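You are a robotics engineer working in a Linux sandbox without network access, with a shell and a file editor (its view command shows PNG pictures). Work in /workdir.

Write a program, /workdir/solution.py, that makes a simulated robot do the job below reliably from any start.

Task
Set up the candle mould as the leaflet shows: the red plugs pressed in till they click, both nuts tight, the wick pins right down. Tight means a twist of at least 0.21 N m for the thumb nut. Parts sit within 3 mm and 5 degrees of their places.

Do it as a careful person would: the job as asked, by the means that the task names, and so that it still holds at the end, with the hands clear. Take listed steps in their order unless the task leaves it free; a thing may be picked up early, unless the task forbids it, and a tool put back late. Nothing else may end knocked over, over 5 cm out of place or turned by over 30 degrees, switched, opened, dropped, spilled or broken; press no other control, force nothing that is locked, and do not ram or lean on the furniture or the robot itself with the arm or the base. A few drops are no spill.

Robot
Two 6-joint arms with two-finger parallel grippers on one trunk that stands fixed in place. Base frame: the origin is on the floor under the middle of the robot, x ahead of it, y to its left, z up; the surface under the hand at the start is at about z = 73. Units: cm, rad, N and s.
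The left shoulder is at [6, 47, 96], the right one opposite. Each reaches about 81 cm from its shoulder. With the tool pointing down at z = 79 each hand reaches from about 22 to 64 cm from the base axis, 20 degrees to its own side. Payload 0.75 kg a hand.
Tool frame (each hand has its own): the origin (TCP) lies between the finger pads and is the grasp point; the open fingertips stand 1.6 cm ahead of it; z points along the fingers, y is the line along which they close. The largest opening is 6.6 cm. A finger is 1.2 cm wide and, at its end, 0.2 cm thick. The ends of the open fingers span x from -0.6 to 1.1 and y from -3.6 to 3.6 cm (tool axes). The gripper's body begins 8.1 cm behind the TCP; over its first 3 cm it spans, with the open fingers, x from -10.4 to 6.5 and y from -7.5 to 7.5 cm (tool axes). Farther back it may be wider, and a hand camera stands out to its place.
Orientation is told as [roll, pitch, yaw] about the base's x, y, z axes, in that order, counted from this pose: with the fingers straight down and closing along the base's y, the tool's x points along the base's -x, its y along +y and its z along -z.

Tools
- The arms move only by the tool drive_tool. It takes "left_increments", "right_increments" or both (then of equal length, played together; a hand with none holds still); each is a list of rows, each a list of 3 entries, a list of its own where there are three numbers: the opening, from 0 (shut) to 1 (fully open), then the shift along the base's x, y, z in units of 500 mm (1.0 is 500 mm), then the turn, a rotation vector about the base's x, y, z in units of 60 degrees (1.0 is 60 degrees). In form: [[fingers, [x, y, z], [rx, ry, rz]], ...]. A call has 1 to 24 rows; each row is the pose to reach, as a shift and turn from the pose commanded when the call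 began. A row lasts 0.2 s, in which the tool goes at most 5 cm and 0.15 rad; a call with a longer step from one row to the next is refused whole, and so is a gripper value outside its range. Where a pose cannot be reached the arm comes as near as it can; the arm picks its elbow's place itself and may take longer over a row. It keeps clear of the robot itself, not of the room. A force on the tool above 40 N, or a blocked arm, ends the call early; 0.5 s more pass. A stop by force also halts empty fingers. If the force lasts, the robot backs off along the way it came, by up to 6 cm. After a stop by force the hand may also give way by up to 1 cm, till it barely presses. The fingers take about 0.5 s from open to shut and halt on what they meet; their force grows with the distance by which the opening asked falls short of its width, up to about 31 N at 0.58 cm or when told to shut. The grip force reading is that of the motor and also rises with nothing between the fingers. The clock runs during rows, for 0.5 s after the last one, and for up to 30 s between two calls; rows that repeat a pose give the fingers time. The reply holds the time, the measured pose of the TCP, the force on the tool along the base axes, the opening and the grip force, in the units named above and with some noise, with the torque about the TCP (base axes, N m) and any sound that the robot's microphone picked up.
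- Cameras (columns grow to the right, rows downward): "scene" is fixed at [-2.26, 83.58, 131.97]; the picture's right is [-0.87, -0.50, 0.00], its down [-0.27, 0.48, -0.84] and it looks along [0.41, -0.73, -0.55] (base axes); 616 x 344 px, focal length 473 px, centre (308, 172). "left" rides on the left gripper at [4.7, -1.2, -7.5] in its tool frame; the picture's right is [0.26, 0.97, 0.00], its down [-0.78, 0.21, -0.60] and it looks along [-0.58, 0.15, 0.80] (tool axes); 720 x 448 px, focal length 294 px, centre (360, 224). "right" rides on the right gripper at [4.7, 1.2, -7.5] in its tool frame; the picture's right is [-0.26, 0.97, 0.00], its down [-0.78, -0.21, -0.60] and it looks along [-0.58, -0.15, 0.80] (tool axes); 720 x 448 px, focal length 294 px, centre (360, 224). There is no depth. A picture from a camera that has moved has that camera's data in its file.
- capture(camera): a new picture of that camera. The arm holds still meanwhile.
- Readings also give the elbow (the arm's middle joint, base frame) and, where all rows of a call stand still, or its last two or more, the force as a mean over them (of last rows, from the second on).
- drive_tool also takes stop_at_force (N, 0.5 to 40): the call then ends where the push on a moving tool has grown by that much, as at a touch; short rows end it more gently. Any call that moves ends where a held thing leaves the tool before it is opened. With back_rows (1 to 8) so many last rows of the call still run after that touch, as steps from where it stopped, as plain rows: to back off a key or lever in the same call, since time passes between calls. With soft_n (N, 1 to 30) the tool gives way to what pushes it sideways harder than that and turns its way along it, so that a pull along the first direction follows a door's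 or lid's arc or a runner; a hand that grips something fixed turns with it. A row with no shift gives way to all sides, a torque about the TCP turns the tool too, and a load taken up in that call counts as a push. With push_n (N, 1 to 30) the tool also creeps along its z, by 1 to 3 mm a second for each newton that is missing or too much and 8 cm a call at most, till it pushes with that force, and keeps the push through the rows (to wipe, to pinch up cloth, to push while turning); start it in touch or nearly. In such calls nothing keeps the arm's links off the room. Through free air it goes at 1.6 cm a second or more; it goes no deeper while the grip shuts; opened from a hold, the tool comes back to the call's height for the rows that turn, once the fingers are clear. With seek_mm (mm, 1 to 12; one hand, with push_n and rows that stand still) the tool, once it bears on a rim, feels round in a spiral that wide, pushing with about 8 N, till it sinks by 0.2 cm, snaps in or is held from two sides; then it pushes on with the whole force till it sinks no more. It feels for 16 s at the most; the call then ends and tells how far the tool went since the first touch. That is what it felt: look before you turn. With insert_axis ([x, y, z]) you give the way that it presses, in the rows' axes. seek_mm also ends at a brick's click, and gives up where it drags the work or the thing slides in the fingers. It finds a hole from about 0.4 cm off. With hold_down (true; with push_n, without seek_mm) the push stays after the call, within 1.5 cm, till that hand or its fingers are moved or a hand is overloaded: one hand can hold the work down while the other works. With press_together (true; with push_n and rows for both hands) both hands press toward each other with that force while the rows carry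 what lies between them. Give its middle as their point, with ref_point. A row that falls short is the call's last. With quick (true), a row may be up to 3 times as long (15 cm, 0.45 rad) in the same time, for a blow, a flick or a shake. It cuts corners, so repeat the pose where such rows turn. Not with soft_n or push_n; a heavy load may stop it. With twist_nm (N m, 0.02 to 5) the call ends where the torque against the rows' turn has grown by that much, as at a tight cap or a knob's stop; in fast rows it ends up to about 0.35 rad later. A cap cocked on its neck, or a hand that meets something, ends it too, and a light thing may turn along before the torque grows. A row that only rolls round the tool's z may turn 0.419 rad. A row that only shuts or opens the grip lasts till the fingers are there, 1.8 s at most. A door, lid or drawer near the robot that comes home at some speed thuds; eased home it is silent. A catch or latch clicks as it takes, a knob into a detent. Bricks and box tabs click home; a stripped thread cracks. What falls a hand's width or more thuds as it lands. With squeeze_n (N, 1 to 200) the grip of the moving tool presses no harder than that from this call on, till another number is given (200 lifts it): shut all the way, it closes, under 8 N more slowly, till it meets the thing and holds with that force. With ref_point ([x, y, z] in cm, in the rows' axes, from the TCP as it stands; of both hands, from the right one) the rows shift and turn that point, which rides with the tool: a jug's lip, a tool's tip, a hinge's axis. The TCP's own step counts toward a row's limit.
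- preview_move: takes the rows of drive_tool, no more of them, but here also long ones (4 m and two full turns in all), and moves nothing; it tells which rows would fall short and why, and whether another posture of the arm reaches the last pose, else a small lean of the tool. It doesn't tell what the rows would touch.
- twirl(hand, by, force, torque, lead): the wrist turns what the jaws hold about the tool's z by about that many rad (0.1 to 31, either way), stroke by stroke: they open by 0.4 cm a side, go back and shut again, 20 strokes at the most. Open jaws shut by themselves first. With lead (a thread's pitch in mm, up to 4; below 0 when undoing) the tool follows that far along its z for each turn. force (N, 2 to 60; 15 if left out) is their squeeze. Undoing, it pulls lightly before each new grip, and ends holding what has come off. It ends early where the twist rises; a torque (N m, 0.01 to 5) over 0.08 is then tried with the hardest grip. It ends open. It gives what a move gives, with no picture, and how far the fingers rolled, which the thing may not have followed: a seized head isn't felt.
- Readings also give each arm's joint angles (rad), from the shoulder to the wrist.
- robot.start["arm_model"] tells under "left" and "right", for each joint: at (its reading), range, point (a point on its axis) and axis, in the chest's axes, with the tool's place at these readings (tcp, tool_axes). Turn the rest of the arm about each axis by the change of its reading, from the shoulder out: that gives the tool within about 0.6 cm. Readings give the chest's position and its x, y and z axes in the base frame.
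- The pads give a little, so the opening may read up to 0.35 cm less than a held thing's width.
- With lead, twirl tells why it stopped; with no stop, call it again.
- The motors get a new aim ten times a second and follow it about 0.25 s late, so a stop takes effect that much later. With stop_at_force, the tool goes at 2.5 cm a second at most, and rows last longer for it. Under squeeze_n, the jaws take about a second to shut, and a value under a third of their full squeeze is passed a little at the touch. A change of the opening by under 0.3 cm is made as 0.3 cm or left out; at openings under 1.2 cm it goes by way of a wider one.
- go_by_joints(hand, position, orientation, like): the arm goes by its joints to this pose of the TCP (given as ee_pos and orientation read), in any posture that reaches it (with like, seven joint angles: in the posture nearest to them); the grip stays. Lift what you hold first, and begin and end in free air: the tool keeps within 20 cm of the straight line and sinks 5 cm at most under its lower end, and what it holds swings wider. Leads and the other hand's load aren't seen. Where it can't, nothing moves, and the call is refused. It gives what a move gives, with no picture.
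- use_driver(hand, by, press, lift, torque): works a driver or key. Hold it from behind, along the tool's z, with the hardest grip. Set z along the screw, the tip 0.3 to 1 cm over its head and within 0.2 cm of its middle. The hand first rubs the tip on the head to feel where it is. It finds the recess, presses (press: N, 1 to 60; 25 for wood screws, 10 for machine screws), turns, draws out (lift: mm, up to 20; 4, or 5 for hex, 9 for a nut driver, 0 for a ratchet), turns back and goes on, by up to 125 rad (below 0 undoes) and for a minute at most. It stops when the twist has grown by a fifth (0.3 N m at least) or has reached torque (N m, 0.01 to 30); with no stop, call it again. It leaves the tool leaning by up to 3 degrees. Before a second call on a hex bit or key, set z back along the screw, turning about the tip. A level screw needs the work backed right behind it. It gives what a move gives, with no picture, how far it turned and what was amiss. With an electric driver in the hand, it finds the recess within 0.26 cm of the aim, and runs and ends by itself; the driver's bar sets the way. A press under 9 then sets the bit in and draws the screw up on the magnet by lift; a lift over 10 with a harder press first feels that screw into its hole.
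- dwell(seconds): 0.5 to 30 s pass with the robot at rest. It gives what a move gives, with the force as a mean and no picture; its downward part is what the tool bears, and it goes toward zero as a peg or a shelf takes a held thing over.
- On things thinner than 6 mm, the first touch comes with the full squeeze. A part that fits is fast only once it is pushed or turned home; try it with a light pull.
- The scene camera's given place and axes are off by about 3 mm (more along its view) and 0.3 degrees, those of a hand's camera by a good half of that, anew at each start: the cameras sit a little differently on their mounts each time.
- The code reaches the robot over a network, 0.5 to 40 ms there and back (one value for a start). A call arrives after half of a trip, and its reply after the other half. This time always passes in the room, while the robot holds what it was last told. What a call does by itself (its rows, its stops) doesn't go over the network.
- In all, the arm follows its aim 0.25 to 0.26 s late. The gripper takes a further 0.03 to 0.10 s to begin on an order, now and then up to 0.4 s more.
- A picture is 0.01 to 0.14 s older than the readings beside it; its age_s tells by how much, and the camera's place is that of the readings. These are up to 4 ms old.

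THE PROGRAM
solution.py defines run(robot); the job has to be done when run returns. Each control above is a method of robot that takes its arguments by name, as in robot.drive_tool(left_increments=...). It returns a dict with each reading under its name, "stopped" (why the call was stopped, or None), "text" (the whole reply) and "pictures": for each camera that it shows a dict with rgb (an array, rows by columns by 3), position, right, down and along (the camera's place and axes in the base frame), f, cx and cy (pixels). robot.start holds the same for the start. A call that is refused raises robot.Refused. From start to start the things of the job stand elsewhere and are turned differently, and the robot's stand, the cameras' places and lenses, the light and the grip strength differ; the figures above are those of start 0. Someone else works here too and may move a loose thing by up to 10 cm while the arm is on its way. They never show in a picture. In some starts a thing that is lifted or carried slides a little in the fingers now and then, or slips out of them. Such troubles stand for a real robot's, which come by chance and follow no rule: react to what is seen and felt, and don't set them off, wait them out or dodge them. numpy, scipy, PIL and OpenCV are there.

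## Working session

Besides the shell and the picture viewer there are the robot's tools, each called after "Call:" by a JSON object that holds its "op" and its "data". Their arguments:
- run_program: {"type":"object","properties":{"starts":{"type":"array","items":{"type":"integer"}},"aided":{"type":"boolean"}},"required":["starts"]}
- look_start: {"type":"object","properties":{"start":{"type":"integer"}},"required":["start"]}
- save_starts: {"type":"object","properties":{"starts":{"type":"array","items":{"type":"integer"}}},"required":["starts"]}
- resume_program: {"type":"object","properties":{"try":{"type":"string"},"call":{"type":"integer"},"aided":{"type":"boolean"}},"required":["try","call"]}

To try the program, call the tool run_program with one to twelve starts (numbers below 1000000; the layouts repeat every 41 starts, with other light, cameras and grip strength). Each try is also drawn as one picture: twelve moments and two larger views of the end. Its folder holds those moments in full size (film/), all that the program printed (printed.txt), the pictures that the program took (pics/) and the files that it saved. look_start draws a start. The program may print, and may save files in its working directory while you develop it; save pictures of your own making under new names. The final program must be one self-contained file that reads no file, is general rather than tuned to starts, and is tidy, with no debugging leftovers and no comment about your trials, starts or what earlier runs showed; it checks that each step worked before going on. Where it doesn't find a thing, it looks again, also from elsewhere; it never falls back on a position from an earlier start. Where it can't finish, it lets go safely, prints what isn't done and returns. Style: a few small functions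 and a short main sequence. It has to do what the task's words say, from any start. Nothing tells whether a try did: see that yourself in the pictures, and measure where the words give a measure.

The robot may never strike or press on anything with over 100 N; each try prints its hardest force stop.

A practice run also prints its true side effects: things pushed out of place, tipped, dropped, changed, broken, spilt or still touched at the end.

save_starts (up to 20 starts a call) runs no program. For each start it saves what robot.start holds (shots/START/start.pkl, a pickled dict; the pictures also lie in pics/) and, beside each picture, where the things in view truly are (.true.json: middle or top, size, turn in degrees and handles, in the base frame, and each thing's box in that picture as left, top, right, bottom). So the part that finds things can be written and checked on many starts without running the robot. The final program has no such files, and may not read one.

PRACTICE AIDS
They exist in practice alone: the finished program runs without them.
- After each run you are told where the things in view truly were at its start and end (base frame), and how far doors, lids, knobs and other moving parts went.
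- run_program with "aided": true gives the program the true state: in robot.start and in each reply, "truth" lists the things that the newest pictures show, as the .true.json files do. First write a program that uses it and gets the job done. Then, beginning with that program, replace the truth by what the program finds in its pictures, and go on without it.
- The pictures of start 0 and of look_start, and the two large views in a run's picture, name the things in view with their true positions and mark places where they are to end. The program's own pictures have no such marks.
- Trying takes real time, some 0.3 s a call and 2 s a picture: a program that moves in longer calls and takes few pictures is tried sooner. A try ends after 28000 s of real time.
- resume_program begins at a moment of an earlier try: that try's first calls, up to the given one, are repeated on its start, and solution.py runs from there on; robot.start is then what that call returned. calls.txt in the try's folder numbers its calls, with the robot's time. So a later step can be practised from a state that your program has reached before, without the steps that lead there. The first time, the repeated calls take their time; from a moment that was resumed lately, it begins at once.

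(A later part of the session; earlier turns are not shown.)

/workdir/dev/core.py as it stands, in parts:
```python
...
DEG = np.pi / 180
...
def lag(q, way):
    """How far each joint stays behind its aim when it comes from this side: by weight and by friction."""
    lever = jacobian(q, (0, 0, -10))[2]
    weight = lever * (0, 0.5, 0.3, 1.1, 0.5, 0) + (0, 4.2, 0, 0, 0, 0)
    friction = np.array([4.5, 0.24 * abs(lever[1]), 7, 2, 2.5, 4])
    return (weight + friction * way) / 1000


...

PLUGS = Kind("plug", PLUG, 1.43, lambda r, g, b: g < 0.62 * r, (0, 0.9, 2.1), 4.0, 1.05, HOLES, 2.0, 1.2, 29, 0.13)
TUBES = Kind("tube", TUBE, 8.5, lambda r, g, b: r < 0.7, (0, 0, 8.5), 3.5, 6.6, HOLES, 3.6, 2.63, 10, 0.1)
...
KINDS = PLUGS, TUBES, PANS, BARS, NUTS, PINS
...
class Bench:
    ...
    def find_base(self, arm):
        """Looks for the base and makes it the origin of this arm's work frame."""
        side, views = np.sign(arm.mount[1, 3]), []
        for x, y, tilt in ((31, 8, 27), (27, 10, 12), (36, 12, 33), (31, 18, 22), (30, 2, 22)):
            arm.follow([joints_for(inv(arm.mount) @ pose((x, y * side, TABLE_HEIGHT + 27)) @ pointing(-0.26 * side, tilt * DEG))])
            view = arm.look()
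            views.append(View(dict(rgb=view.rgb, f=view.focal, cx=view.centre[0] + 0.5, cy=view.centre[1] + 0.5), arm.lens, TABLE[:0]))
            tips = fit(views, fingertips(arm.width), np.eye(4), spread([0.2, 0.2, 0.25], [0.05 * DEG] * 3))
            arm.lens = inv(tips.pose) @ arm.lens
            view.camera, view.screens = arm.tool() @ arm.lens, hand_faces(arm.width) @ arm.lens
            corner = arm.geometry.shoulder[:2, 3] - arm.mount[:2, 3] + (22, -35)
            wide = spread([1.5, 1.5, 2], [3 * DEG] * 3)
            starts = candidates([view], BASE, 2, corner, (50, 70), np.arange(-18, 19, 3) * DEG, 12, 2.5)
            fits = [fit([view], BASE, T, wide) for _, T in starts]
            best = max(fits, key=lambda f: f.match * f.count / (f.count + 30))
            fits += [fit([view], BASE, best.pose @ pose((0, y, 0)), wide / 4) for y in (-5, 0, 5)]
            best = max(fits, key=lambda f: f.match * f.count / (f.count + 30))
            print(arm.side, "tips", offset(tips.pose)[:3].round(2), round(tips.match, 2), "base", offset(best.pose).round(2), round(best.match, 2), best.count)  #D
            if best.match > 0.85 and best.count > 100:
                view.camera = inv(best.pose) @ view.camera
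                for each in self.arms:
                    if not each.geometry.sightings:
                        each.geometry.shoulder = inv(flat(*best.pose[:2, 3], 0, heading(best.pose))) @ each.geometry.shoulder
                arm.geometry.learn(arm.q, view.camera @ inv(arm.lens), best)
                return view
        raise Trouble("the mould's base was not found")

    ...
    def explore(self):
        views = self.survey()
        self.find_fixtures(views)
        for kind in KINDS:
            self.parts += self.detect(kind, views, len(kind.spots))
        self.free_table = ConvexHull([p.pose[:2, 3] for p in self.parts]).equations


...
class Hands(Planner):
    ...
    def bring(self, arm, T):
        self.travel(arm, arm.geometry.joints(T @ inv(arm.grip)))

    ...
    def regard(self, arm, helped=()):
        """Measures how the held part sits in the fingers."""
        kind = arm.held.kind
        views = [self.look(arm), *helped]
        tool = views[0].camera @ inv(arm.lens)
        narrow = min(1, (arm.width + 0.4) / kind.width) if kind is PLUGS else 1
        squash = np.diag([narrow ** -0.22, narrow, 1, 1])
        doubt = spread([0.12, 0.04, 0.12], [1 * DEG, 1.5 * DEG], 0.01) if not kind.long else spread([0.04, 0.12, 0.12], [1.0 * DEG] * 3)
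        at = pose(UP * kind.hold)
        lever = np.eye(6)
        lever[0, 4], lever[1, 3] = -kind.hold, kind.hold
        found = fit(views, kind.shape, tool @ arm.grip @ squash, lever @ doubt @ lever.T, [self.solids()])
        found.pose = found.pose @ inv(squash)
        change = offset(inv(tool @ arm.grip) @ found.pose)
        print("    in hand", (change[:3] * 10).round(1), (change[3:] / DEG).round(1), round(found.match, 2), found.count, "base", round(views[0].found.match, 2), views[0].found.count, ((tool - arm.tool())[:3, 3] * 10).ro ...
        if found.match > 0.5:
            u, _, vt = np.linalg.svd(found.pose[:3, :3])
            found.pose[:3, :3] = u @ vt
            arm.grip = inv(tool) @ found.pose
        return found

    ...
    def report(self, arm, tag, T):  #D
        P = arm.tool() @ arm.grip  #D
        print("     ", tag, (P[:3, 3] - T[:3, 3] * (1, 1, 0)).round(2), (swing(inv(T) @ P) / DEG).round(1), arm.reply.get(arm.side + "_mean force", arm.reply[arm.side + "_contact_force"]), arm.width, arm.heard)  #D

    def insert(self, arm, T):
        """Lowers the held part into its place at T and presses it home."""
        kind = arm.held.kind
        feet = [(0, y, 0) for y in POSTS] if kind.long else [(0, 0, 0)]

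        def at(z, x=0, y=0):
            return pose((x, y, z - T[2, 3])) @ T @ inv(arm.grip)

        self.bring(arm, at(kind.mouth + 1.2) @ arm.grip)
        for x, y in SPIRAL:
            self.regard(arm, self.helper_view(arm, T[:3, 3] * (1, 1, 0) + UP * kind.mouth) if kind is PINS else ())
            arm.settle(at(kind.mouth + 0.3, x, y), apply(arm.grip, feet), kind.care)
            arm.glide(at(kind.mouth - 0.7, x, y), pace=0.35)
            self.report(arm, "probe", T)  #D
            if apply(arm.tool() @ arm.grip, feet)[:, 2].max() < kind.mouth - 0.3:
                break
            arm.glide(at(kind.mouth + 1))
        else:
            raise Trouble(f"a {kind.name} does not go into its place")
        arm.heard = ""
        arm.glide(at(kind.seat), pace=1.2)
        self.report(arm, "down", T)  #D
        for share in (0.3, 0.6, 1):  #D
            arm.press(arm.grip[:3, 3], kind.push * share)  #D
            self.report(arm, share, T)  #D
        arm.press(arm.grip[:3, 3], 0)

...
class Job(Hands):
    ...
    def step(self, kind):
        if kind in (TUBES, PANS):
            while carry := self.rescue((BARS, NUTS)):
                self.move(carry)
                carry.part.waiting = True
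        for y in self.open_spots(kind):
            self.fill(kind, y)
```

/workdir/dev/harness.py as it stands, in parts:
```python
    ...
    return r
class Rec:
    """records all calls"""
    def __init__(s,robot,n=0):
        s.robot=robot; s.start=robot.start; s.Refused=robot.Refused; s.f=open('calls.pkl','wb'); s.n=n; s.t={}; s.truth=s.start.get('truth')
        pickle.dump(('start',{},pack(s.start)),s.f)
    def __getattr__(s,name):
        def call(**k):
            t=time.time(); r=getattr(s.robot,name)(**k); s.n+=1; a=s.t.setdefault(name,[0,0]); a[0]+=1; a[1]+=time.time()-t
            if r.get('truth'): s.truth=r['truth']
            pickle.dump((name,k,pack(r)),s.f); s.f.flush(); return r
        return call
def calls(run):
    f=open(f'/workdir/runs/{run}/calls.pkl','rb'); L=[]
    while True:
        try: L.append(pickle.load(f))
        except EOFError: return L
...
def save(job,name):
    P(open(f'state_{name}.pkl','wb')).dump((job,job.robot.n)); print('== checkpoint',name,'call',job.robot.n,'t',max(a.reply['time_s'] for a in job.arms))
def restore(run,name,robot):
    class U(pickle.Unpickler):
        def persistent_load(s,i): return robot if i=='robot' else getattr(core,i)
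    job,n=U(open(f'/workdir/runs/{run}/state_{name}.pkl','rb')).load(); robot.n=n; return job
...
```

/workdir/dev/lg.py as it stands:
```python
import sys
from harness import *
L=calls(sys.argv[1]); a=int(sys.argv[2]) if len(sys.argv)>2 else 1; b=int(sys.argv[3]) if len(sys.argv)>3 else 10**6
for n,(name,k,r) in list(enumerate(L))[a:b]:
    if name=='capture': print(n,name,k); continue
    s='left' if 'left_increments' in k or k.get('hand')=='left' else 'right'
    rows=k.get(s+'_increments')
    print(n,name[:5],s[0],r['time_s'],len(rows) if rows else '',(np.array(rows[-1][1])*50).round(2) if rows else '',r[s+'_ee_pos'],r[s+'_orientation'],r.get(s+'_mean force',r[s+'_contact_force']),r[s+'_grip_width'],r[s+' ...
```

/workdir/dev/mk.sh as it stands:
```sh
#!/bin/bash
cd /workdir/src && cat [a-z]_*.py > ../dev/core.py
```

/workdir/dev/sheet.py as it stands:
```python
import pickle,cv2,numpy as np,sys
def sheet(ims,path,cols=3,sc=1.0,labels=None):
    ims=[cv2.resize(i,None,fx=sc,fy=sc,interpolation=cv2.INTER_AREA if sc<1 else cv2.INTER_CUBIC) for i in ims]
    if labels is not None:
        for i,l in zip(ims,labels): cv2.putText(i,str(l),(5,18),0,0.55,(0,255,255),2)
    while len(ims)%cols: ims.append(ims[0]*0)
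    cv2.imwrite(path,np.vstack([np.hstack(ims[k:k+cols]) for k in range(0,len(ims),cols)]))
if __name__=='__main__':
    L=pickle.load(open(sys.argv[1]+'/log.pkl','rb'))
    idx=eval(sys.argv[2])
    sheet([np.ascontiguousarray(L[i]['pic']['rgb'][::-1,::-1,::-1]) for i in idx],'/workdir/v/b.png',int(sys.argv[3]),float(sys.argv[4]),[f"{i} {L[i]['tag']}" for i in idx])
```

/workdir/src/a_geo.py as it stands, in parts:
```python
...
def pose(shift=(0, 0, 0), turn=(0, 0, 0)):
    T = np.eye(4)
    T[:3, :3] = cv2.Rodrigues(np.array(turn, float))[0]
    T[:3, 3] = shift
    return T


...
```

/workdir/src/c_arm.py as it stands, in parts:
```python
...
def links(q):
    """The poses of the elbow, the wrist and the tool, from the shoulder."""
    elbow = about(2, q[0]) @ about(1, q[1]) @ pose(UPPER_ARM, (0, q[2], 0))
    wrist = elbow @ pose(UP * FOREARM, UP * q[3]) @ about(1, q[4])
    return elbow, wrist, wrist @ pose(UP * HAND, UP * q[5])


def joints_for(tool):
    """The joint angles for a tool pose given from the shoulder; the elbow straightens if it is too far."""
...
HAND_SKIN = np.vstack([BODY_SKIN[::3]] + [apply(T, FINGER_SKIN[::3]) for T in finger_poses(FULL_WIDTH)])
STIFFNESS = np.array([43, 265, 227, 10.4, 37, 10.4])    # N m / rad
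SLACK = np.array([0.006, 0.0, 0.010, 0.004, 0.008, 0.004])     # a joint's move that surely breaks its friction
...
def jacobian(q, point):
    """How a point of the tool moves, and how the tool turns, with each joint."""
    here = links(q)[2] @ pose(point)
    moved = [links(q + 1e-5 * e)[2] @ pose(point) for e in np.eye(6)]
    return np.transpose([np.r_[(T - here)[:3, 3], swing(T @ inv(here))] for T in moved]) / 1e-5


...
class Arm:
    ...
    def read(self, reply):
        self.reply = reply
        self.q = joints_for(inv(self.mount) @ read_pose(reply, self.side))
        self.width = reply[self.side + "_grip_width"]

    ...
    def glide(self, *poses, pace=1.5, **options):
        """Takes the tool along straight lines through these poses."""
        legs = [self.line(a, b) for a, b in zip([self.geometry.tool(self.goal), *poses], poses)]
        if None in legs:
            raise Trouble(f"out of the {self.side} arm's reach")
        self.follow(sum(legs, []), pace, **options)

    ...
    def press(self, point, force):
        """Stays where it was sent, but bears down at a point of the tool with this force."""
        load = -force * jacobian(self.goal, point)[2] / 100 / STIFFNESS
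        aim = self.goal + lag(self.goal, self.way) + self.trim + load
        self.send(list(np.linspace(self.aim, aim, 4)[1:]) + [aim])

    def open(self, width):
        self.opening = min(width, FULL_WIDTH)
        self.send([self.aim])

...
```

Call:
{"op": "resume_program", "data": {"try": "011_start8", "call": 52}}

```text
start 8: the program crashed; ended at 238 s after 85 calls; force stops 1, the hardest at 42 N; side effects: mould plug1 is still touched; picture: runs/014_start8/film.png
truly, at the start (base frame, cm): pouring pan middle [26.5, -4.0, 73.7], turned -90.0 degrees; wick bar middle [34.2, -3.9, 73.6], turned -96.0 degrees; mould tube middle [41.9, -33.5, 77.2], turned 156.0 degrees; wick pin middle [53.2, -19.5, 80.0], turned -90.0 degrees; mould tube middle [35.3, -27.8, 77.2], turned 163.0 degrees; wick pin middle [53.2, -22.9, 80.0], turned -90.0 degrees; mould tube middle [50.8, -3.0, 77.2], turned -13.0 degrees; wick pin middle [53.2, -26.3, 80.0], turned -90.0 degrees; mould tube middle [46.1, -25.7, 77.2], turned 57.0 degrees; wick pin middle [53.2, -29.7, 80.0], turned -90.0 degrees; rubber plug middle [30.1, 29.0, 74.2], turned -11.0 degrees; rubber plug middle [24.0, 20.2, 74.2], turned -89.0 degrees; rubber plug middle [50.3, 21.5, 74.2], turned -73.0 degrees; rubber plug middle [31.5, 19.4, 74.2], turned -20.0 degrees; thumb nut middle [49.2, 30.0, 73.7], turned -65.0 degrees; thumb nut middle [50.4, 6.2, 73.7], turned -111.0 degrees
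truly, at the end (base frame, cm): pouring pan middle [26.5, -4.0, 73.7], turned -90.0 degrees; wick bar middle [34.2, -3.9, 73.6], turned -96.0 degrees; mould tube middle [41.9, -33.5, 77.2], turned 156.0 degrees; mould tube middle [35.3, -27.8, 77.2], turned 163.0 degrees; mould tube middle [50.8, -3.0, 77.2], turned -13.0 degrees; wick pin middle [53.2, -26.3, 80.0], turned -90.0 degrees; mould tube middle [46.1, -25.7, 77.2], turned 57.0 degrees; wick pin middle [53.2, -29.7, 80.0], turned -90.0 degrees; rubber plug middle [45.2, 2.5, 75.4], turned -45.0 degrees; rubber plug middle [45.2, 7.5, 75.4], turned 94.0 degrees; rubber plug middle [45.2, -7.5, 75.5], turned -37.0 degrees; rubber plug middle [45.2, -2.5, 75.4], turned -60.0 degrees; thumb nut middle [49.2, 30.0, 73.7], turned -65.0 degrees; thumb nut middle [50.4, 6.2, 73.7], turned -111.0 degrees; mould leaflet middle [66.9, 1.1, 86.3], turned -91.0 degrees; tea packet middle [28.7, -49.0, 73.9], turned -90.0 degrees
     0.3 [ 0.01 -0.11  1.21] [-0.2 -0.4  0.1] [1.4, -1.9, 10.9] 3.88 
      0.6 [-0.   -0.11  1.2 ] [-0.4 -0.2  0.3] [3.8, -4.1, 17.8] 3.88 
      1 [ 0.02 -0.1   1.13] [-0.5 -0.3  0.4] [9.6, -10.5, 20.9] 3.88  snap
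    check [-0.2 -0.3  0.4] [0.1 0.4 0. ] 0.82 50
  pick plug [-21.3  20.2   0.1] left tilt 28 0 hd -129 moved [0.01 0.02 0.01] 0.77 60 to [0.  7.5 1.2] hd 51 cost 2.1 t 207.8
       [[0.0, -0.4, -0.4]]
    width 2.83 32.8 off [ 0.11 -0.08  0.13]
    in hand [ 0.8 -0.2  0.1] [-0.1 -0.5 -0. ] 0.73 46 base 0.62 50 [-0.  -0.1  0.1]
       [[-1.4, 1.4, -1.1]]
       [[-1.3, 1.4, -1.8]]
       [[0.5, 0.5, -0.7]]
      probe [ 0.18 -0.06  1.69] [-0.2 -0.   0. ] [-4.4, 3.6, 0.6] 3.88  snap
      down [ 0.17 -0.07  1.64] [-0.2 -0.   0.1] [-0.3, 0.9, 3.1] 3.88 
      0.3 [ 0.02 -0.09  1.29] [-0.1  2.6  1.8] [2.9, 0.7, 13.7] 3.88 
      0.6 [-0.02 -0.14  1.18] [-0.1  5.6  3.6] [1.6, 6.7, 23.4] 3.88  snap
    STOP ["left joints allow a turn about the tool's z of: [4.887, -1.047]", 'stops so far: 1, the hardest at 42 N', 'stopped in row 4 (left hand): the force on the tool passed its limit at 42 N (the readings are from after the stop); the commanded pose is now the measured one']
Traceback (most recent call last):
  File "solution.py", line 8, in run
    j.step(k); save(j,k.name)
    ~~~~~~^^^
  File "/workdir/dev/core.py", line 1199, in step
    self.fill(kind, y)
    ~~~~~~~~~^^^^^^^^^
  File "/workdir/dev/core.py", line 1186, in fill
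    self.move(carry)
    ~~~~~~~~~^^^^^^^
  File "/workdir/dev/core.py", line 1177, in move
    (self.insert if on_mould(carry.end) else self.set_down)(arm, carry.end)
    ~~~~~~~~~~~~~~~~~~~~~~~~~~~~~~~~~~~~~~~~~~~~~~~~~~~~~~~^^^^^^^^^^^^^^^^
  File "/workdir/dev/core.py", line 1159, in insert
    arm.press(arm.grip[:3, 3], kind.push * share)  #D
    ~~~~~~~~~^^^^^^^^^^^^^^^^^^^^^^^^^^^^^^^^^^^^
  File "/workdir/dev/core.py", line 619, in press
    self.send(list(np.linspace(self.aim, aim, 4)[1:]) + [aim])
    ~~~~~~~~~^^^^^^^^^^^^^^^^^^^^^^^^^^^^^^^^^^^^^^^^^^^^^^^^^
  File "/workdir/dev/core.py", line 576, in send
    raise Stopped(why)
core.Stopped: stopped in row 4 (left hand): the force on the tool passed its limit at 42 N (the readings are from after the stop); the commanded pose is now the measured one
```

```bash
cd /workdir; cat runs/014_start8/printed.txt
```

```text
  pick plug [ 5.1 21.5  0. ] left tilt 28 0 hd -78 moved [ 0.08 -0.03  0.02] 0.85 60 to [ 0.  -7.5  1.2] hd -42 cost 0.9 t 97.3
       [[-0.5, -0.2, -0.4]]
    width 2.83 32.6 off [0.09 0.01 0.15]
    in hand [ 0.8 -0.1 -0. ] [-0.8  0.9 -0. ] 0.56 46 base 0.74 49 [ 0.  -0.  -0.2]
       [[1.3, -0.9, 0.9]]
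       [[-1.2, 0.1, -1.4]]
       [[0.4, -0.3, -1.3]]
      probe [ 0.08 -0.1   1.5 ] [-0.2 -0.2 -0.1] [-1.8, 2.7, 1.2] 3.67 
      down [ 0.07 -0.09  1.37] [-0.1 -0.4 -0.1] [-0.7, 0.3, 0.1] 3.88 
      0.3 [ 0.01 -0.09  1.3 ] [-1.1 -0.   0.5] [4.9, -4.8, 8.4] 3.88 
      0.6 [-0.01 -0.07  1.29] [-2.   0.3  1. ] [8.0, -8.2, 12.9] 3.88 
      1 [-0.02 -0.02  1.29] [-3.2  0.5  1.6] [12.9, -15.4, 22.3] 3.88 
    check [-0.  -0.1  2. ] [-0.2 -0.7  0. ] 0.81 60
  pick plug [-13.7  19.4   0. ] left tilt 20 0 hd -11 moved [ 0.03  0.02 -0.  ] 0.89 63 to [ 0.  -2.5  1.2] hd -52 cost 0.7 t 134.8
       [[-0.1, -0.7, 0.5]]
    width 2.83 29.6 off [0.29 0.1  0.21]
    in hand [1.2 0.  1.4] [-0.2  0.3 -0. ] 0.81 49 base 0.7 45 [-0.  0. -0.]
       [[-0.1, 0.2, -0.6]]
      probe [ 0.02 -0.01  1.43] [-0.   0.1  0.1] [-3.3, 4.0, 3.1] 3.85 
      down [ 0.02 -0.03  1.43] [-0.   0.   0.1] [-3.5, 4.0, 5.2] 3.85 
      0.3 [ 0.01 -0.02  1.42] [-0.1  0.1  0.1] [-0.4, -0.1, 12.0] 3.85 
      0.6 [-0.02  0.01  1.41] [-0.4  0.1  0.2] [1.0, -2.3, 19.2] 3.85 
      1 [-0.09  0.04  1.31] [-0.6  0.4  0.4] [6.8, -6.9, 22.5] 3.85  snap
    check [-0.1 -0.2  0.8] [ 0.1 -0.1 -0. ] 0.89 62
  pick plug [-15.1  29.    0.1] left tilt 10 0 hd -13 moved [-0.01  0.01 -0.02] 0.88 69 to [0.  2.5 1.2] hd -49 cost 0.6 t 171.2
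       [[0.2, 0.2, -0.1]]
    width 2.9 29.5 off [0.05 0.02 0.07]
    in hand [ 1.4 -0.1 -0.8] [-0.2  0.9  0. ] 0.51 50 base 0.76 46 [ 0.  -0.2 -0. ]
       [[0.5, 0.3, -0.5]]
      probe [ 0.01 -0.1   1.39] [ 0.  -0.2  0. ] [-0.1, -0.6, -0.3] 3.88  snap
      down [ 0.02 -0.11  1.26] [ 0.  -0.4  0. ] [0.0, 1.0, 1.2] 3.88 
      0.3 [ 0.01 -0.11  1.21] [-0.2 -0.4  0.1] [1.4, -1.9, 10.9] 3.88 
      0.6 [-0.   -0.11  1.2 ] [-0.4 -0.2  0.3] [3.8, -4.1, 17.8] 3.88 
      1 [ 0.02 -0.1   1.13] [-0.5 -0.3  0.4] [9.6, -10.5, 20.9] 3.88  snap
    check [-0.2 -0.3  0.4] [0.1 0.4 0. ] 0.82 50
  pick plug [-21.3  20.2   0.1] left tilt 28 0 hd -129 moved [0.01 0.02 0.01] 0.77 60 to [0.  7.5 1.2] hd 51 cost 2.1 t 207.8
       [[0.0, -0.4, -0.4]]
    width 2.83 32.8 off [ 0.11 -0.08  0.13]
    in hand [ 0.8 -0.2  0.1] [-0.1 -0.5 -0. ] 0.73 46 base 0.62 50 [-0.  -0.1  0.1]
       [[-1.4, 1.4, -1.1]]
       [[-1.3, 1.4, -1.8]]
       [[0.5, 0.5, -0.7]]
      probe [ 0.18 -0.06  1.69] [-0.2 -0.   0. ] [-4.4, 3.6, 0.6] 3.88  snap
      down [ 0.17 -0.07  1.64] [-0.2 -0.   0.1] [-0.3, 0.9, 3.1] 3.88 
      0.3 [ 0.02 -0.09  1.29] [-0.1  2.6  1.8] [2.9, 0.7, 13.7] 3.88 
      0.6 [-0.02 -0.14  1.18] [-0.1  5.6  3.6] [1.6, 6.7, 23.4] 3.88  snap
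    STOP ["left joints allow a turn about the tool's z of: [4.887, -1.047]", 'stops so far: 1, the hardest at 42 N', 'stopped in row 4 (left hand): the force on the tool passed its limit at 42 N (the readings are from after the stop); the commanded pose is now the measured one']
Traceback (most recent call last):
  File "solution.py", line 8, in run
    j.step(k); save(j,k.name)
    ~~~~~~^^^
  File "/workdir/dev/core.py", line 1199, in step
    self.fill(kind, y)
    ~~~~~~~~~^^^^^^^^^
  File "/workdir/dev/core.py", line 1186, in fill
    self.move(carry)
    ~~~~~~~~~^^^^^^^
  File "/workdir/dev/core.py", line 1177, in move
    (self.insert if on_mould(carry.end) else self.set_down)(arm, carry.end)
    ~~~~~~~~~~~~~~~~~~~~~~~~~~~~~~~~~~~~~~~~~~~~~~~~~~~~~~~^^^^^^^^^^^^^^^^
  File "/workdir/dev/core.py", line 1159, in insert
    arm.press(arm.grip[:3, 3], kind.push * share)  #D
    ~~~~~~~~~^^^^^^^^^^^^^^^^^^^^^^^^^^^^^^^^^^^^
  File "/workdir/dev/core.py", line 619, in press
    self.send(list(np.linspace(self.aim, aim, 4)[1:]) + [aim])
    ~~~~~~~~~^^^^^^^^^^^^^^^^^^^^^^^^^^^^^^^^^^^^^^^^^^^^^^^^^
  File "/workdir/dev/core.py", line 576, in send
    raise Stopped(why)
core.Stopped: stopped in row 4 (left hand): the force on the tool passed its limit at 42 N (the readings are from after the stop); the commanded pose is now the measured one
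```

```bash
cd /workdir/dev; cat > t8.py <<'E'
from t1 import *
from harness import *
class R: pass
j=restore('011_start8','explored',R()); a=j.arms[0]
L=calls('014_start8'); C=a.mount@links(a.aim)[2]
np.set_printoptions(precision=1)
D=[]
for n in range(1,84):
    name,k,r=L[n]
    if 'left_increments' not in k: continue
    o,s,t=k['left_increments'][-1]
    T=pose(turn=np.array(t)*60*DEG)@C; T[:3,3]=C[:3,3]+np.array(s)*50; aim=joints_for(inv(a.mount)@T)
    C=T; a.read(r); F=np.array(r['left_contact_force']); M=np.array(r['left_ft_torque'])
    J=jacobian(a.q,(0,0,0)); tau=-(J[:3].T@F/100+J[3:].T@M); e=aim-a.q-lag(a.q,0)
    D.append((e,tau))
    if F[2]>7: print(n,'e',e*1000,'tau',tau.round(2).tolist(),'F',F,M.tolist())
E=np.array([d[0] for d in D]); Tq=np.array([d[1] for d in D])
for i in range(6): print(i,np.polyfit(E[:,i],Tq[:,i],1),1/np.polyfit(Tq[:,i],E[:,i],1)[0],np.corrcoef(E[:,i],Tq[:,i])[0,1])
E
python3 t8.py; python3 lg.py 014_start8 78
```

```text
16 e [ -2.7  36.6  16.  -11.8  23.7   2.8] tau [-0.8, 7.06, 5.19, -0.59, 2.04, -0.05] F [ 4.9 -4.8  8.4] [-0.08, -0.18, -0.02]
17 e [ -6.8  58.3  32.6 -18.5  43.2  -0. ] tau [-1.17, 11.1, 8.32, -0.85, 3.4, -0.05] F [ 8.  -8.2 12.9] [-0.19, -0.31, -0.02]
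18 e [-12.9  90.3  48.2 -28.   74.5  -4.1] tau [-0.96, 19.15, 14.4, -1.33, 5.92, -0.23] F [ 12.9 -15.4  22.3] [-0.14, -0.57, -0.1]
37 e [-0.2 37.  17.7 -3.6  6.8  1.4] tau [0.28, 7.61, 4.17, 0.03, 0.87, -0.02] F [-0.4 -0.1 12. ] [-0.07, 0.02, -0.04]
38 e [-1.9 58.5 29.5 -2.6 23.5 -2. ] tau [0.41, 12.7, 7.51, 0.0, 1.92, -0.0] F [ 1.  -2.3 19.2] [-0.08, -0.05, -0.01]
39 e [-2.3 84.3 48.7 -5.8 42.4 -1.8] tau [-0.71, 16.41, 11.08, -0.26, 3.73, 0.03] F [ 6.8 -6.9 22.5] [-0.28, -0.21, 0.02]
40 e [ -1.4  14.9   3.6   8.5 -11.1   2.4] tau [-0.29, 4.66, 1.17, 0.14, -0.76, 0.16] F [-3.8  5.3  9.7] [0.07, 0.28, 0.11]
58 e [ 0.  35.   9.8 -1.6 14.8  0. ] tau [0.1, 6.82, 4.06, 0.05, 0.77, 0.03] F [ 1.4 -1.9 10.9] [0.04, 0.14, 0.02]
59 e [-0.9 53.1 24.6 -4.1 20.3  1.1] tau [-0.07, 11.63, 7.32, -0.13, 1.75, -0.03] F [ 3.8 -4.1 17.8] [0.03, 0.04, -0.03]
60 e [-2.4 79.2 37.8 -8.1 37.   0.7] tau [-0.16, 15.21, 11.08, -0.32, 3.63, -0.05] F [  9.6 -10.5  20.9] [0.08, -0.12, -0.02]
82 e [-14.7  34.2   6.9 -31.9  -8.1   2.6] tau [-1.41, 7.74, 3.83, -1.84, -0.34, -0.02] F [ 2.9  0.7 13.7] [0.17, -0.15, -0.02]
83 e [-33.2  57.8  16.2 -56.9  -8.1   2.6] tau [-3.07, 12.78, 5.55, -2.86, -1.0, 0.1] F [ 1.6  6.7 23.4] [-0.36, -0.61, -0.2]
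0 [59.8 -0.1] 115.26075361040182 0.720084027236453
1 [181.9  -0.6] 223.9805122991239 0.9011752126802772
2 [206.7   0.3] 272.12089403127305 0.8714530779769782
3 [36.7  0. ] 54.93342515382699 0.8172363325611796
4 [76.3  0. ] 92.43501203885893 0.9084289802758015
5 [ 1.4 -0. ] 37.2161017316008 0.19535277162570458
78 drive l 229.6 4 [ 0.1  -0.09  0.18] [44.93, 7.09, 77.67] [-0.009, -0.508, 0.873] [-0.4, 0.3, -0.3] 3.88 32.6 {} []
79 drive l 230.9 4 [ 0.06 -0.06  0.18] [45.11, 7.02, 77.88] [-0.012, -0.505, 0.873] [1.3, -1.4, -0.3] 3.88 33.0 {} []
80 drive l 232.5 5 [ 0.05 -0.49 -0.63] [45.23, 6.91, 77.42] [-0.014, -0.506, 0.871] [-4.4, 3.6, 0.6] 3.88 33.1 {} []
81 drive l 233.6 3 [-0.11  0.09 -0.25] [45.22, 6.9, 77.37] [-0.015, -0.506, 0.873] [-0.3, 0.9, 3.1] 3.88 33.2 {} []
82 drive l 234.9 4 [-1.49 -0.23 -1.92] [45.16, 6.99, 77.01] [-0.012, -0.459, 0.901] [2.9, 0.7, 13.7] 3.88 33.3 {} []
83 drive l 236.3 4 [-1.54 -0.23 -1.8 ] [45.22, 7.07, 76.88] [-0.01, -0.408, 0.932] [1.6, 6.7, 23.4] 3.88 32.5 {} ['heard: snap']
84 drive l 237.7 4 [-2.11 -0.32 -2.21] [45.22, 7.15, 76.87] [-0.002, -0.342, 0.975] [-2.0, 1.0, 1.8] 3.88 33.7 {} ['stops so far: 1, the hardest at 42 N', 'stopped in row 4 (left hand): the force on the tool passed its limit at 42 N (the readings are from after the stop); the commanded pose is now the measured one']
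85 go_by l 238.4   [45.22, 7.15, 76.87] [-0.002, -0.342, 0.975] [-0.9, 0.1, 1.3] 3.88 32.8 {'hand': 'left', 'position': [45.68, 6.66, 78.46], 'orientation': [-0.035, -0.335, 0.985], 'like': [0.908, 1.068, 0.0, 0.829, -0.333, 1.363, 1.97]} ['stops so far: 1, the hardest at 42 N']
```

```bash
cd /workdir/src; python3 - <<'E'
s=open('c_arm.py').read()
s=s.replace("np.array([43, 265, 227, 10.4, 37, 10.4])","np.array([90, 210, 280, 50, 85, 35])")
open('c_arm.py','w').write(s)
s=open('f_job.py').read()
s=s.replace('''        narrow = min(1, (arm.width + 0.4) / kind.width) if kind is PLUGS else 1
        squash = np.diag([narrow ** -0.22, narrow, 1, 1])
''','''        squash = np.diag([1.04, 0.74, 1, 1]) if kind is PLUGS and arm.width < 3.3 else np.eye(4)
''')
s=s.replace('''        for share in (0.3, 0.6, 1):  #D
            arm.press(arm.grip[:3, 3], kind.push * share)  #D
            self.report(arm, share, T)  #D
''','''        for share in (1, 1.2) if kind is PLUGS else (0.4, 1):  #D
            arm.press(arm.grip[:3, 3], kind.push * share)  #D
            self.report(arm, share, T)  #D
            if "snap" in arm.heard: break  #D
''')
s=s.replace('''        self.bring(arm, at(kind.mouth + 1.2) @ arm.grip)
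''','''        self.bring(arm, at(kind.mouth + 1.2) @ arm.grip)
        arm.heard = ""
''').replace('''        arm.heard = ""
        arm.glide(at(kind.seat)''','''        arm.glide(at(kind.seat)''')
open('f_job.py','w').write(s)
s=open('d_bench.py').read()
s=s.replace("2.0, 1.2, 29, 0.13)","2.0, 1.2, 27, 0.17)").replace("best.match > 0.85 and","best.match > 0.83 and")
open('d_bench.py','w').write(s)
s=open('../dev/harness.py').read()
s=s.replace('''            t=time.time(); r=getattr(s.robot,name)(**k); s.n+=1; a=s.t.setdefault(name,[0,0]); a[0]+=1; a[1]+=time.time()-t
''','''            t=now(); a=s.t.setdefault('cpu',[0,0]); a[1]+=t-s.last; r=getattr(s.robot,name)(**k); s.n+=1; a=s.t.setdefault(name,[0,0]); a[0]+=1; s.last=now(); a[1]+=s.last-t
''').replace("s.t={};","s.t={}; s.last=now();").replace("class Rec:","""import os
def now():
    open('tick','w').write('x'); return os.stat('tick').st_mtime
class Rec:""").replace("max(a.reply['time_s'] for a in job.arms))","max(a.reply['time_s'] for a in job.arms),{k:(v[0],round(v[1])) for k,v in job.robot.t.items()})")
open('../dev/harness.py','w').write(s)
E
../dev/mk.sh; cd ..; cat > solution.py <<'E'
import os
for v in ('OMP_NUM_THREADS','OPENBLAS_NUM_THREADS'): os.environ[v]='1'
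import sys; sys.path.insert(0,'/workdir/dev')
from core import *
from harness import *
cv2.setNumThreads(1)
def run(robot):
    r=Rec(robot); j=Job(r); j.explore(); save(j,'explored')
    for k in KINDS[:4]:
        j.step(k); save(j,k.name)
E
```

```text
(no output)
```

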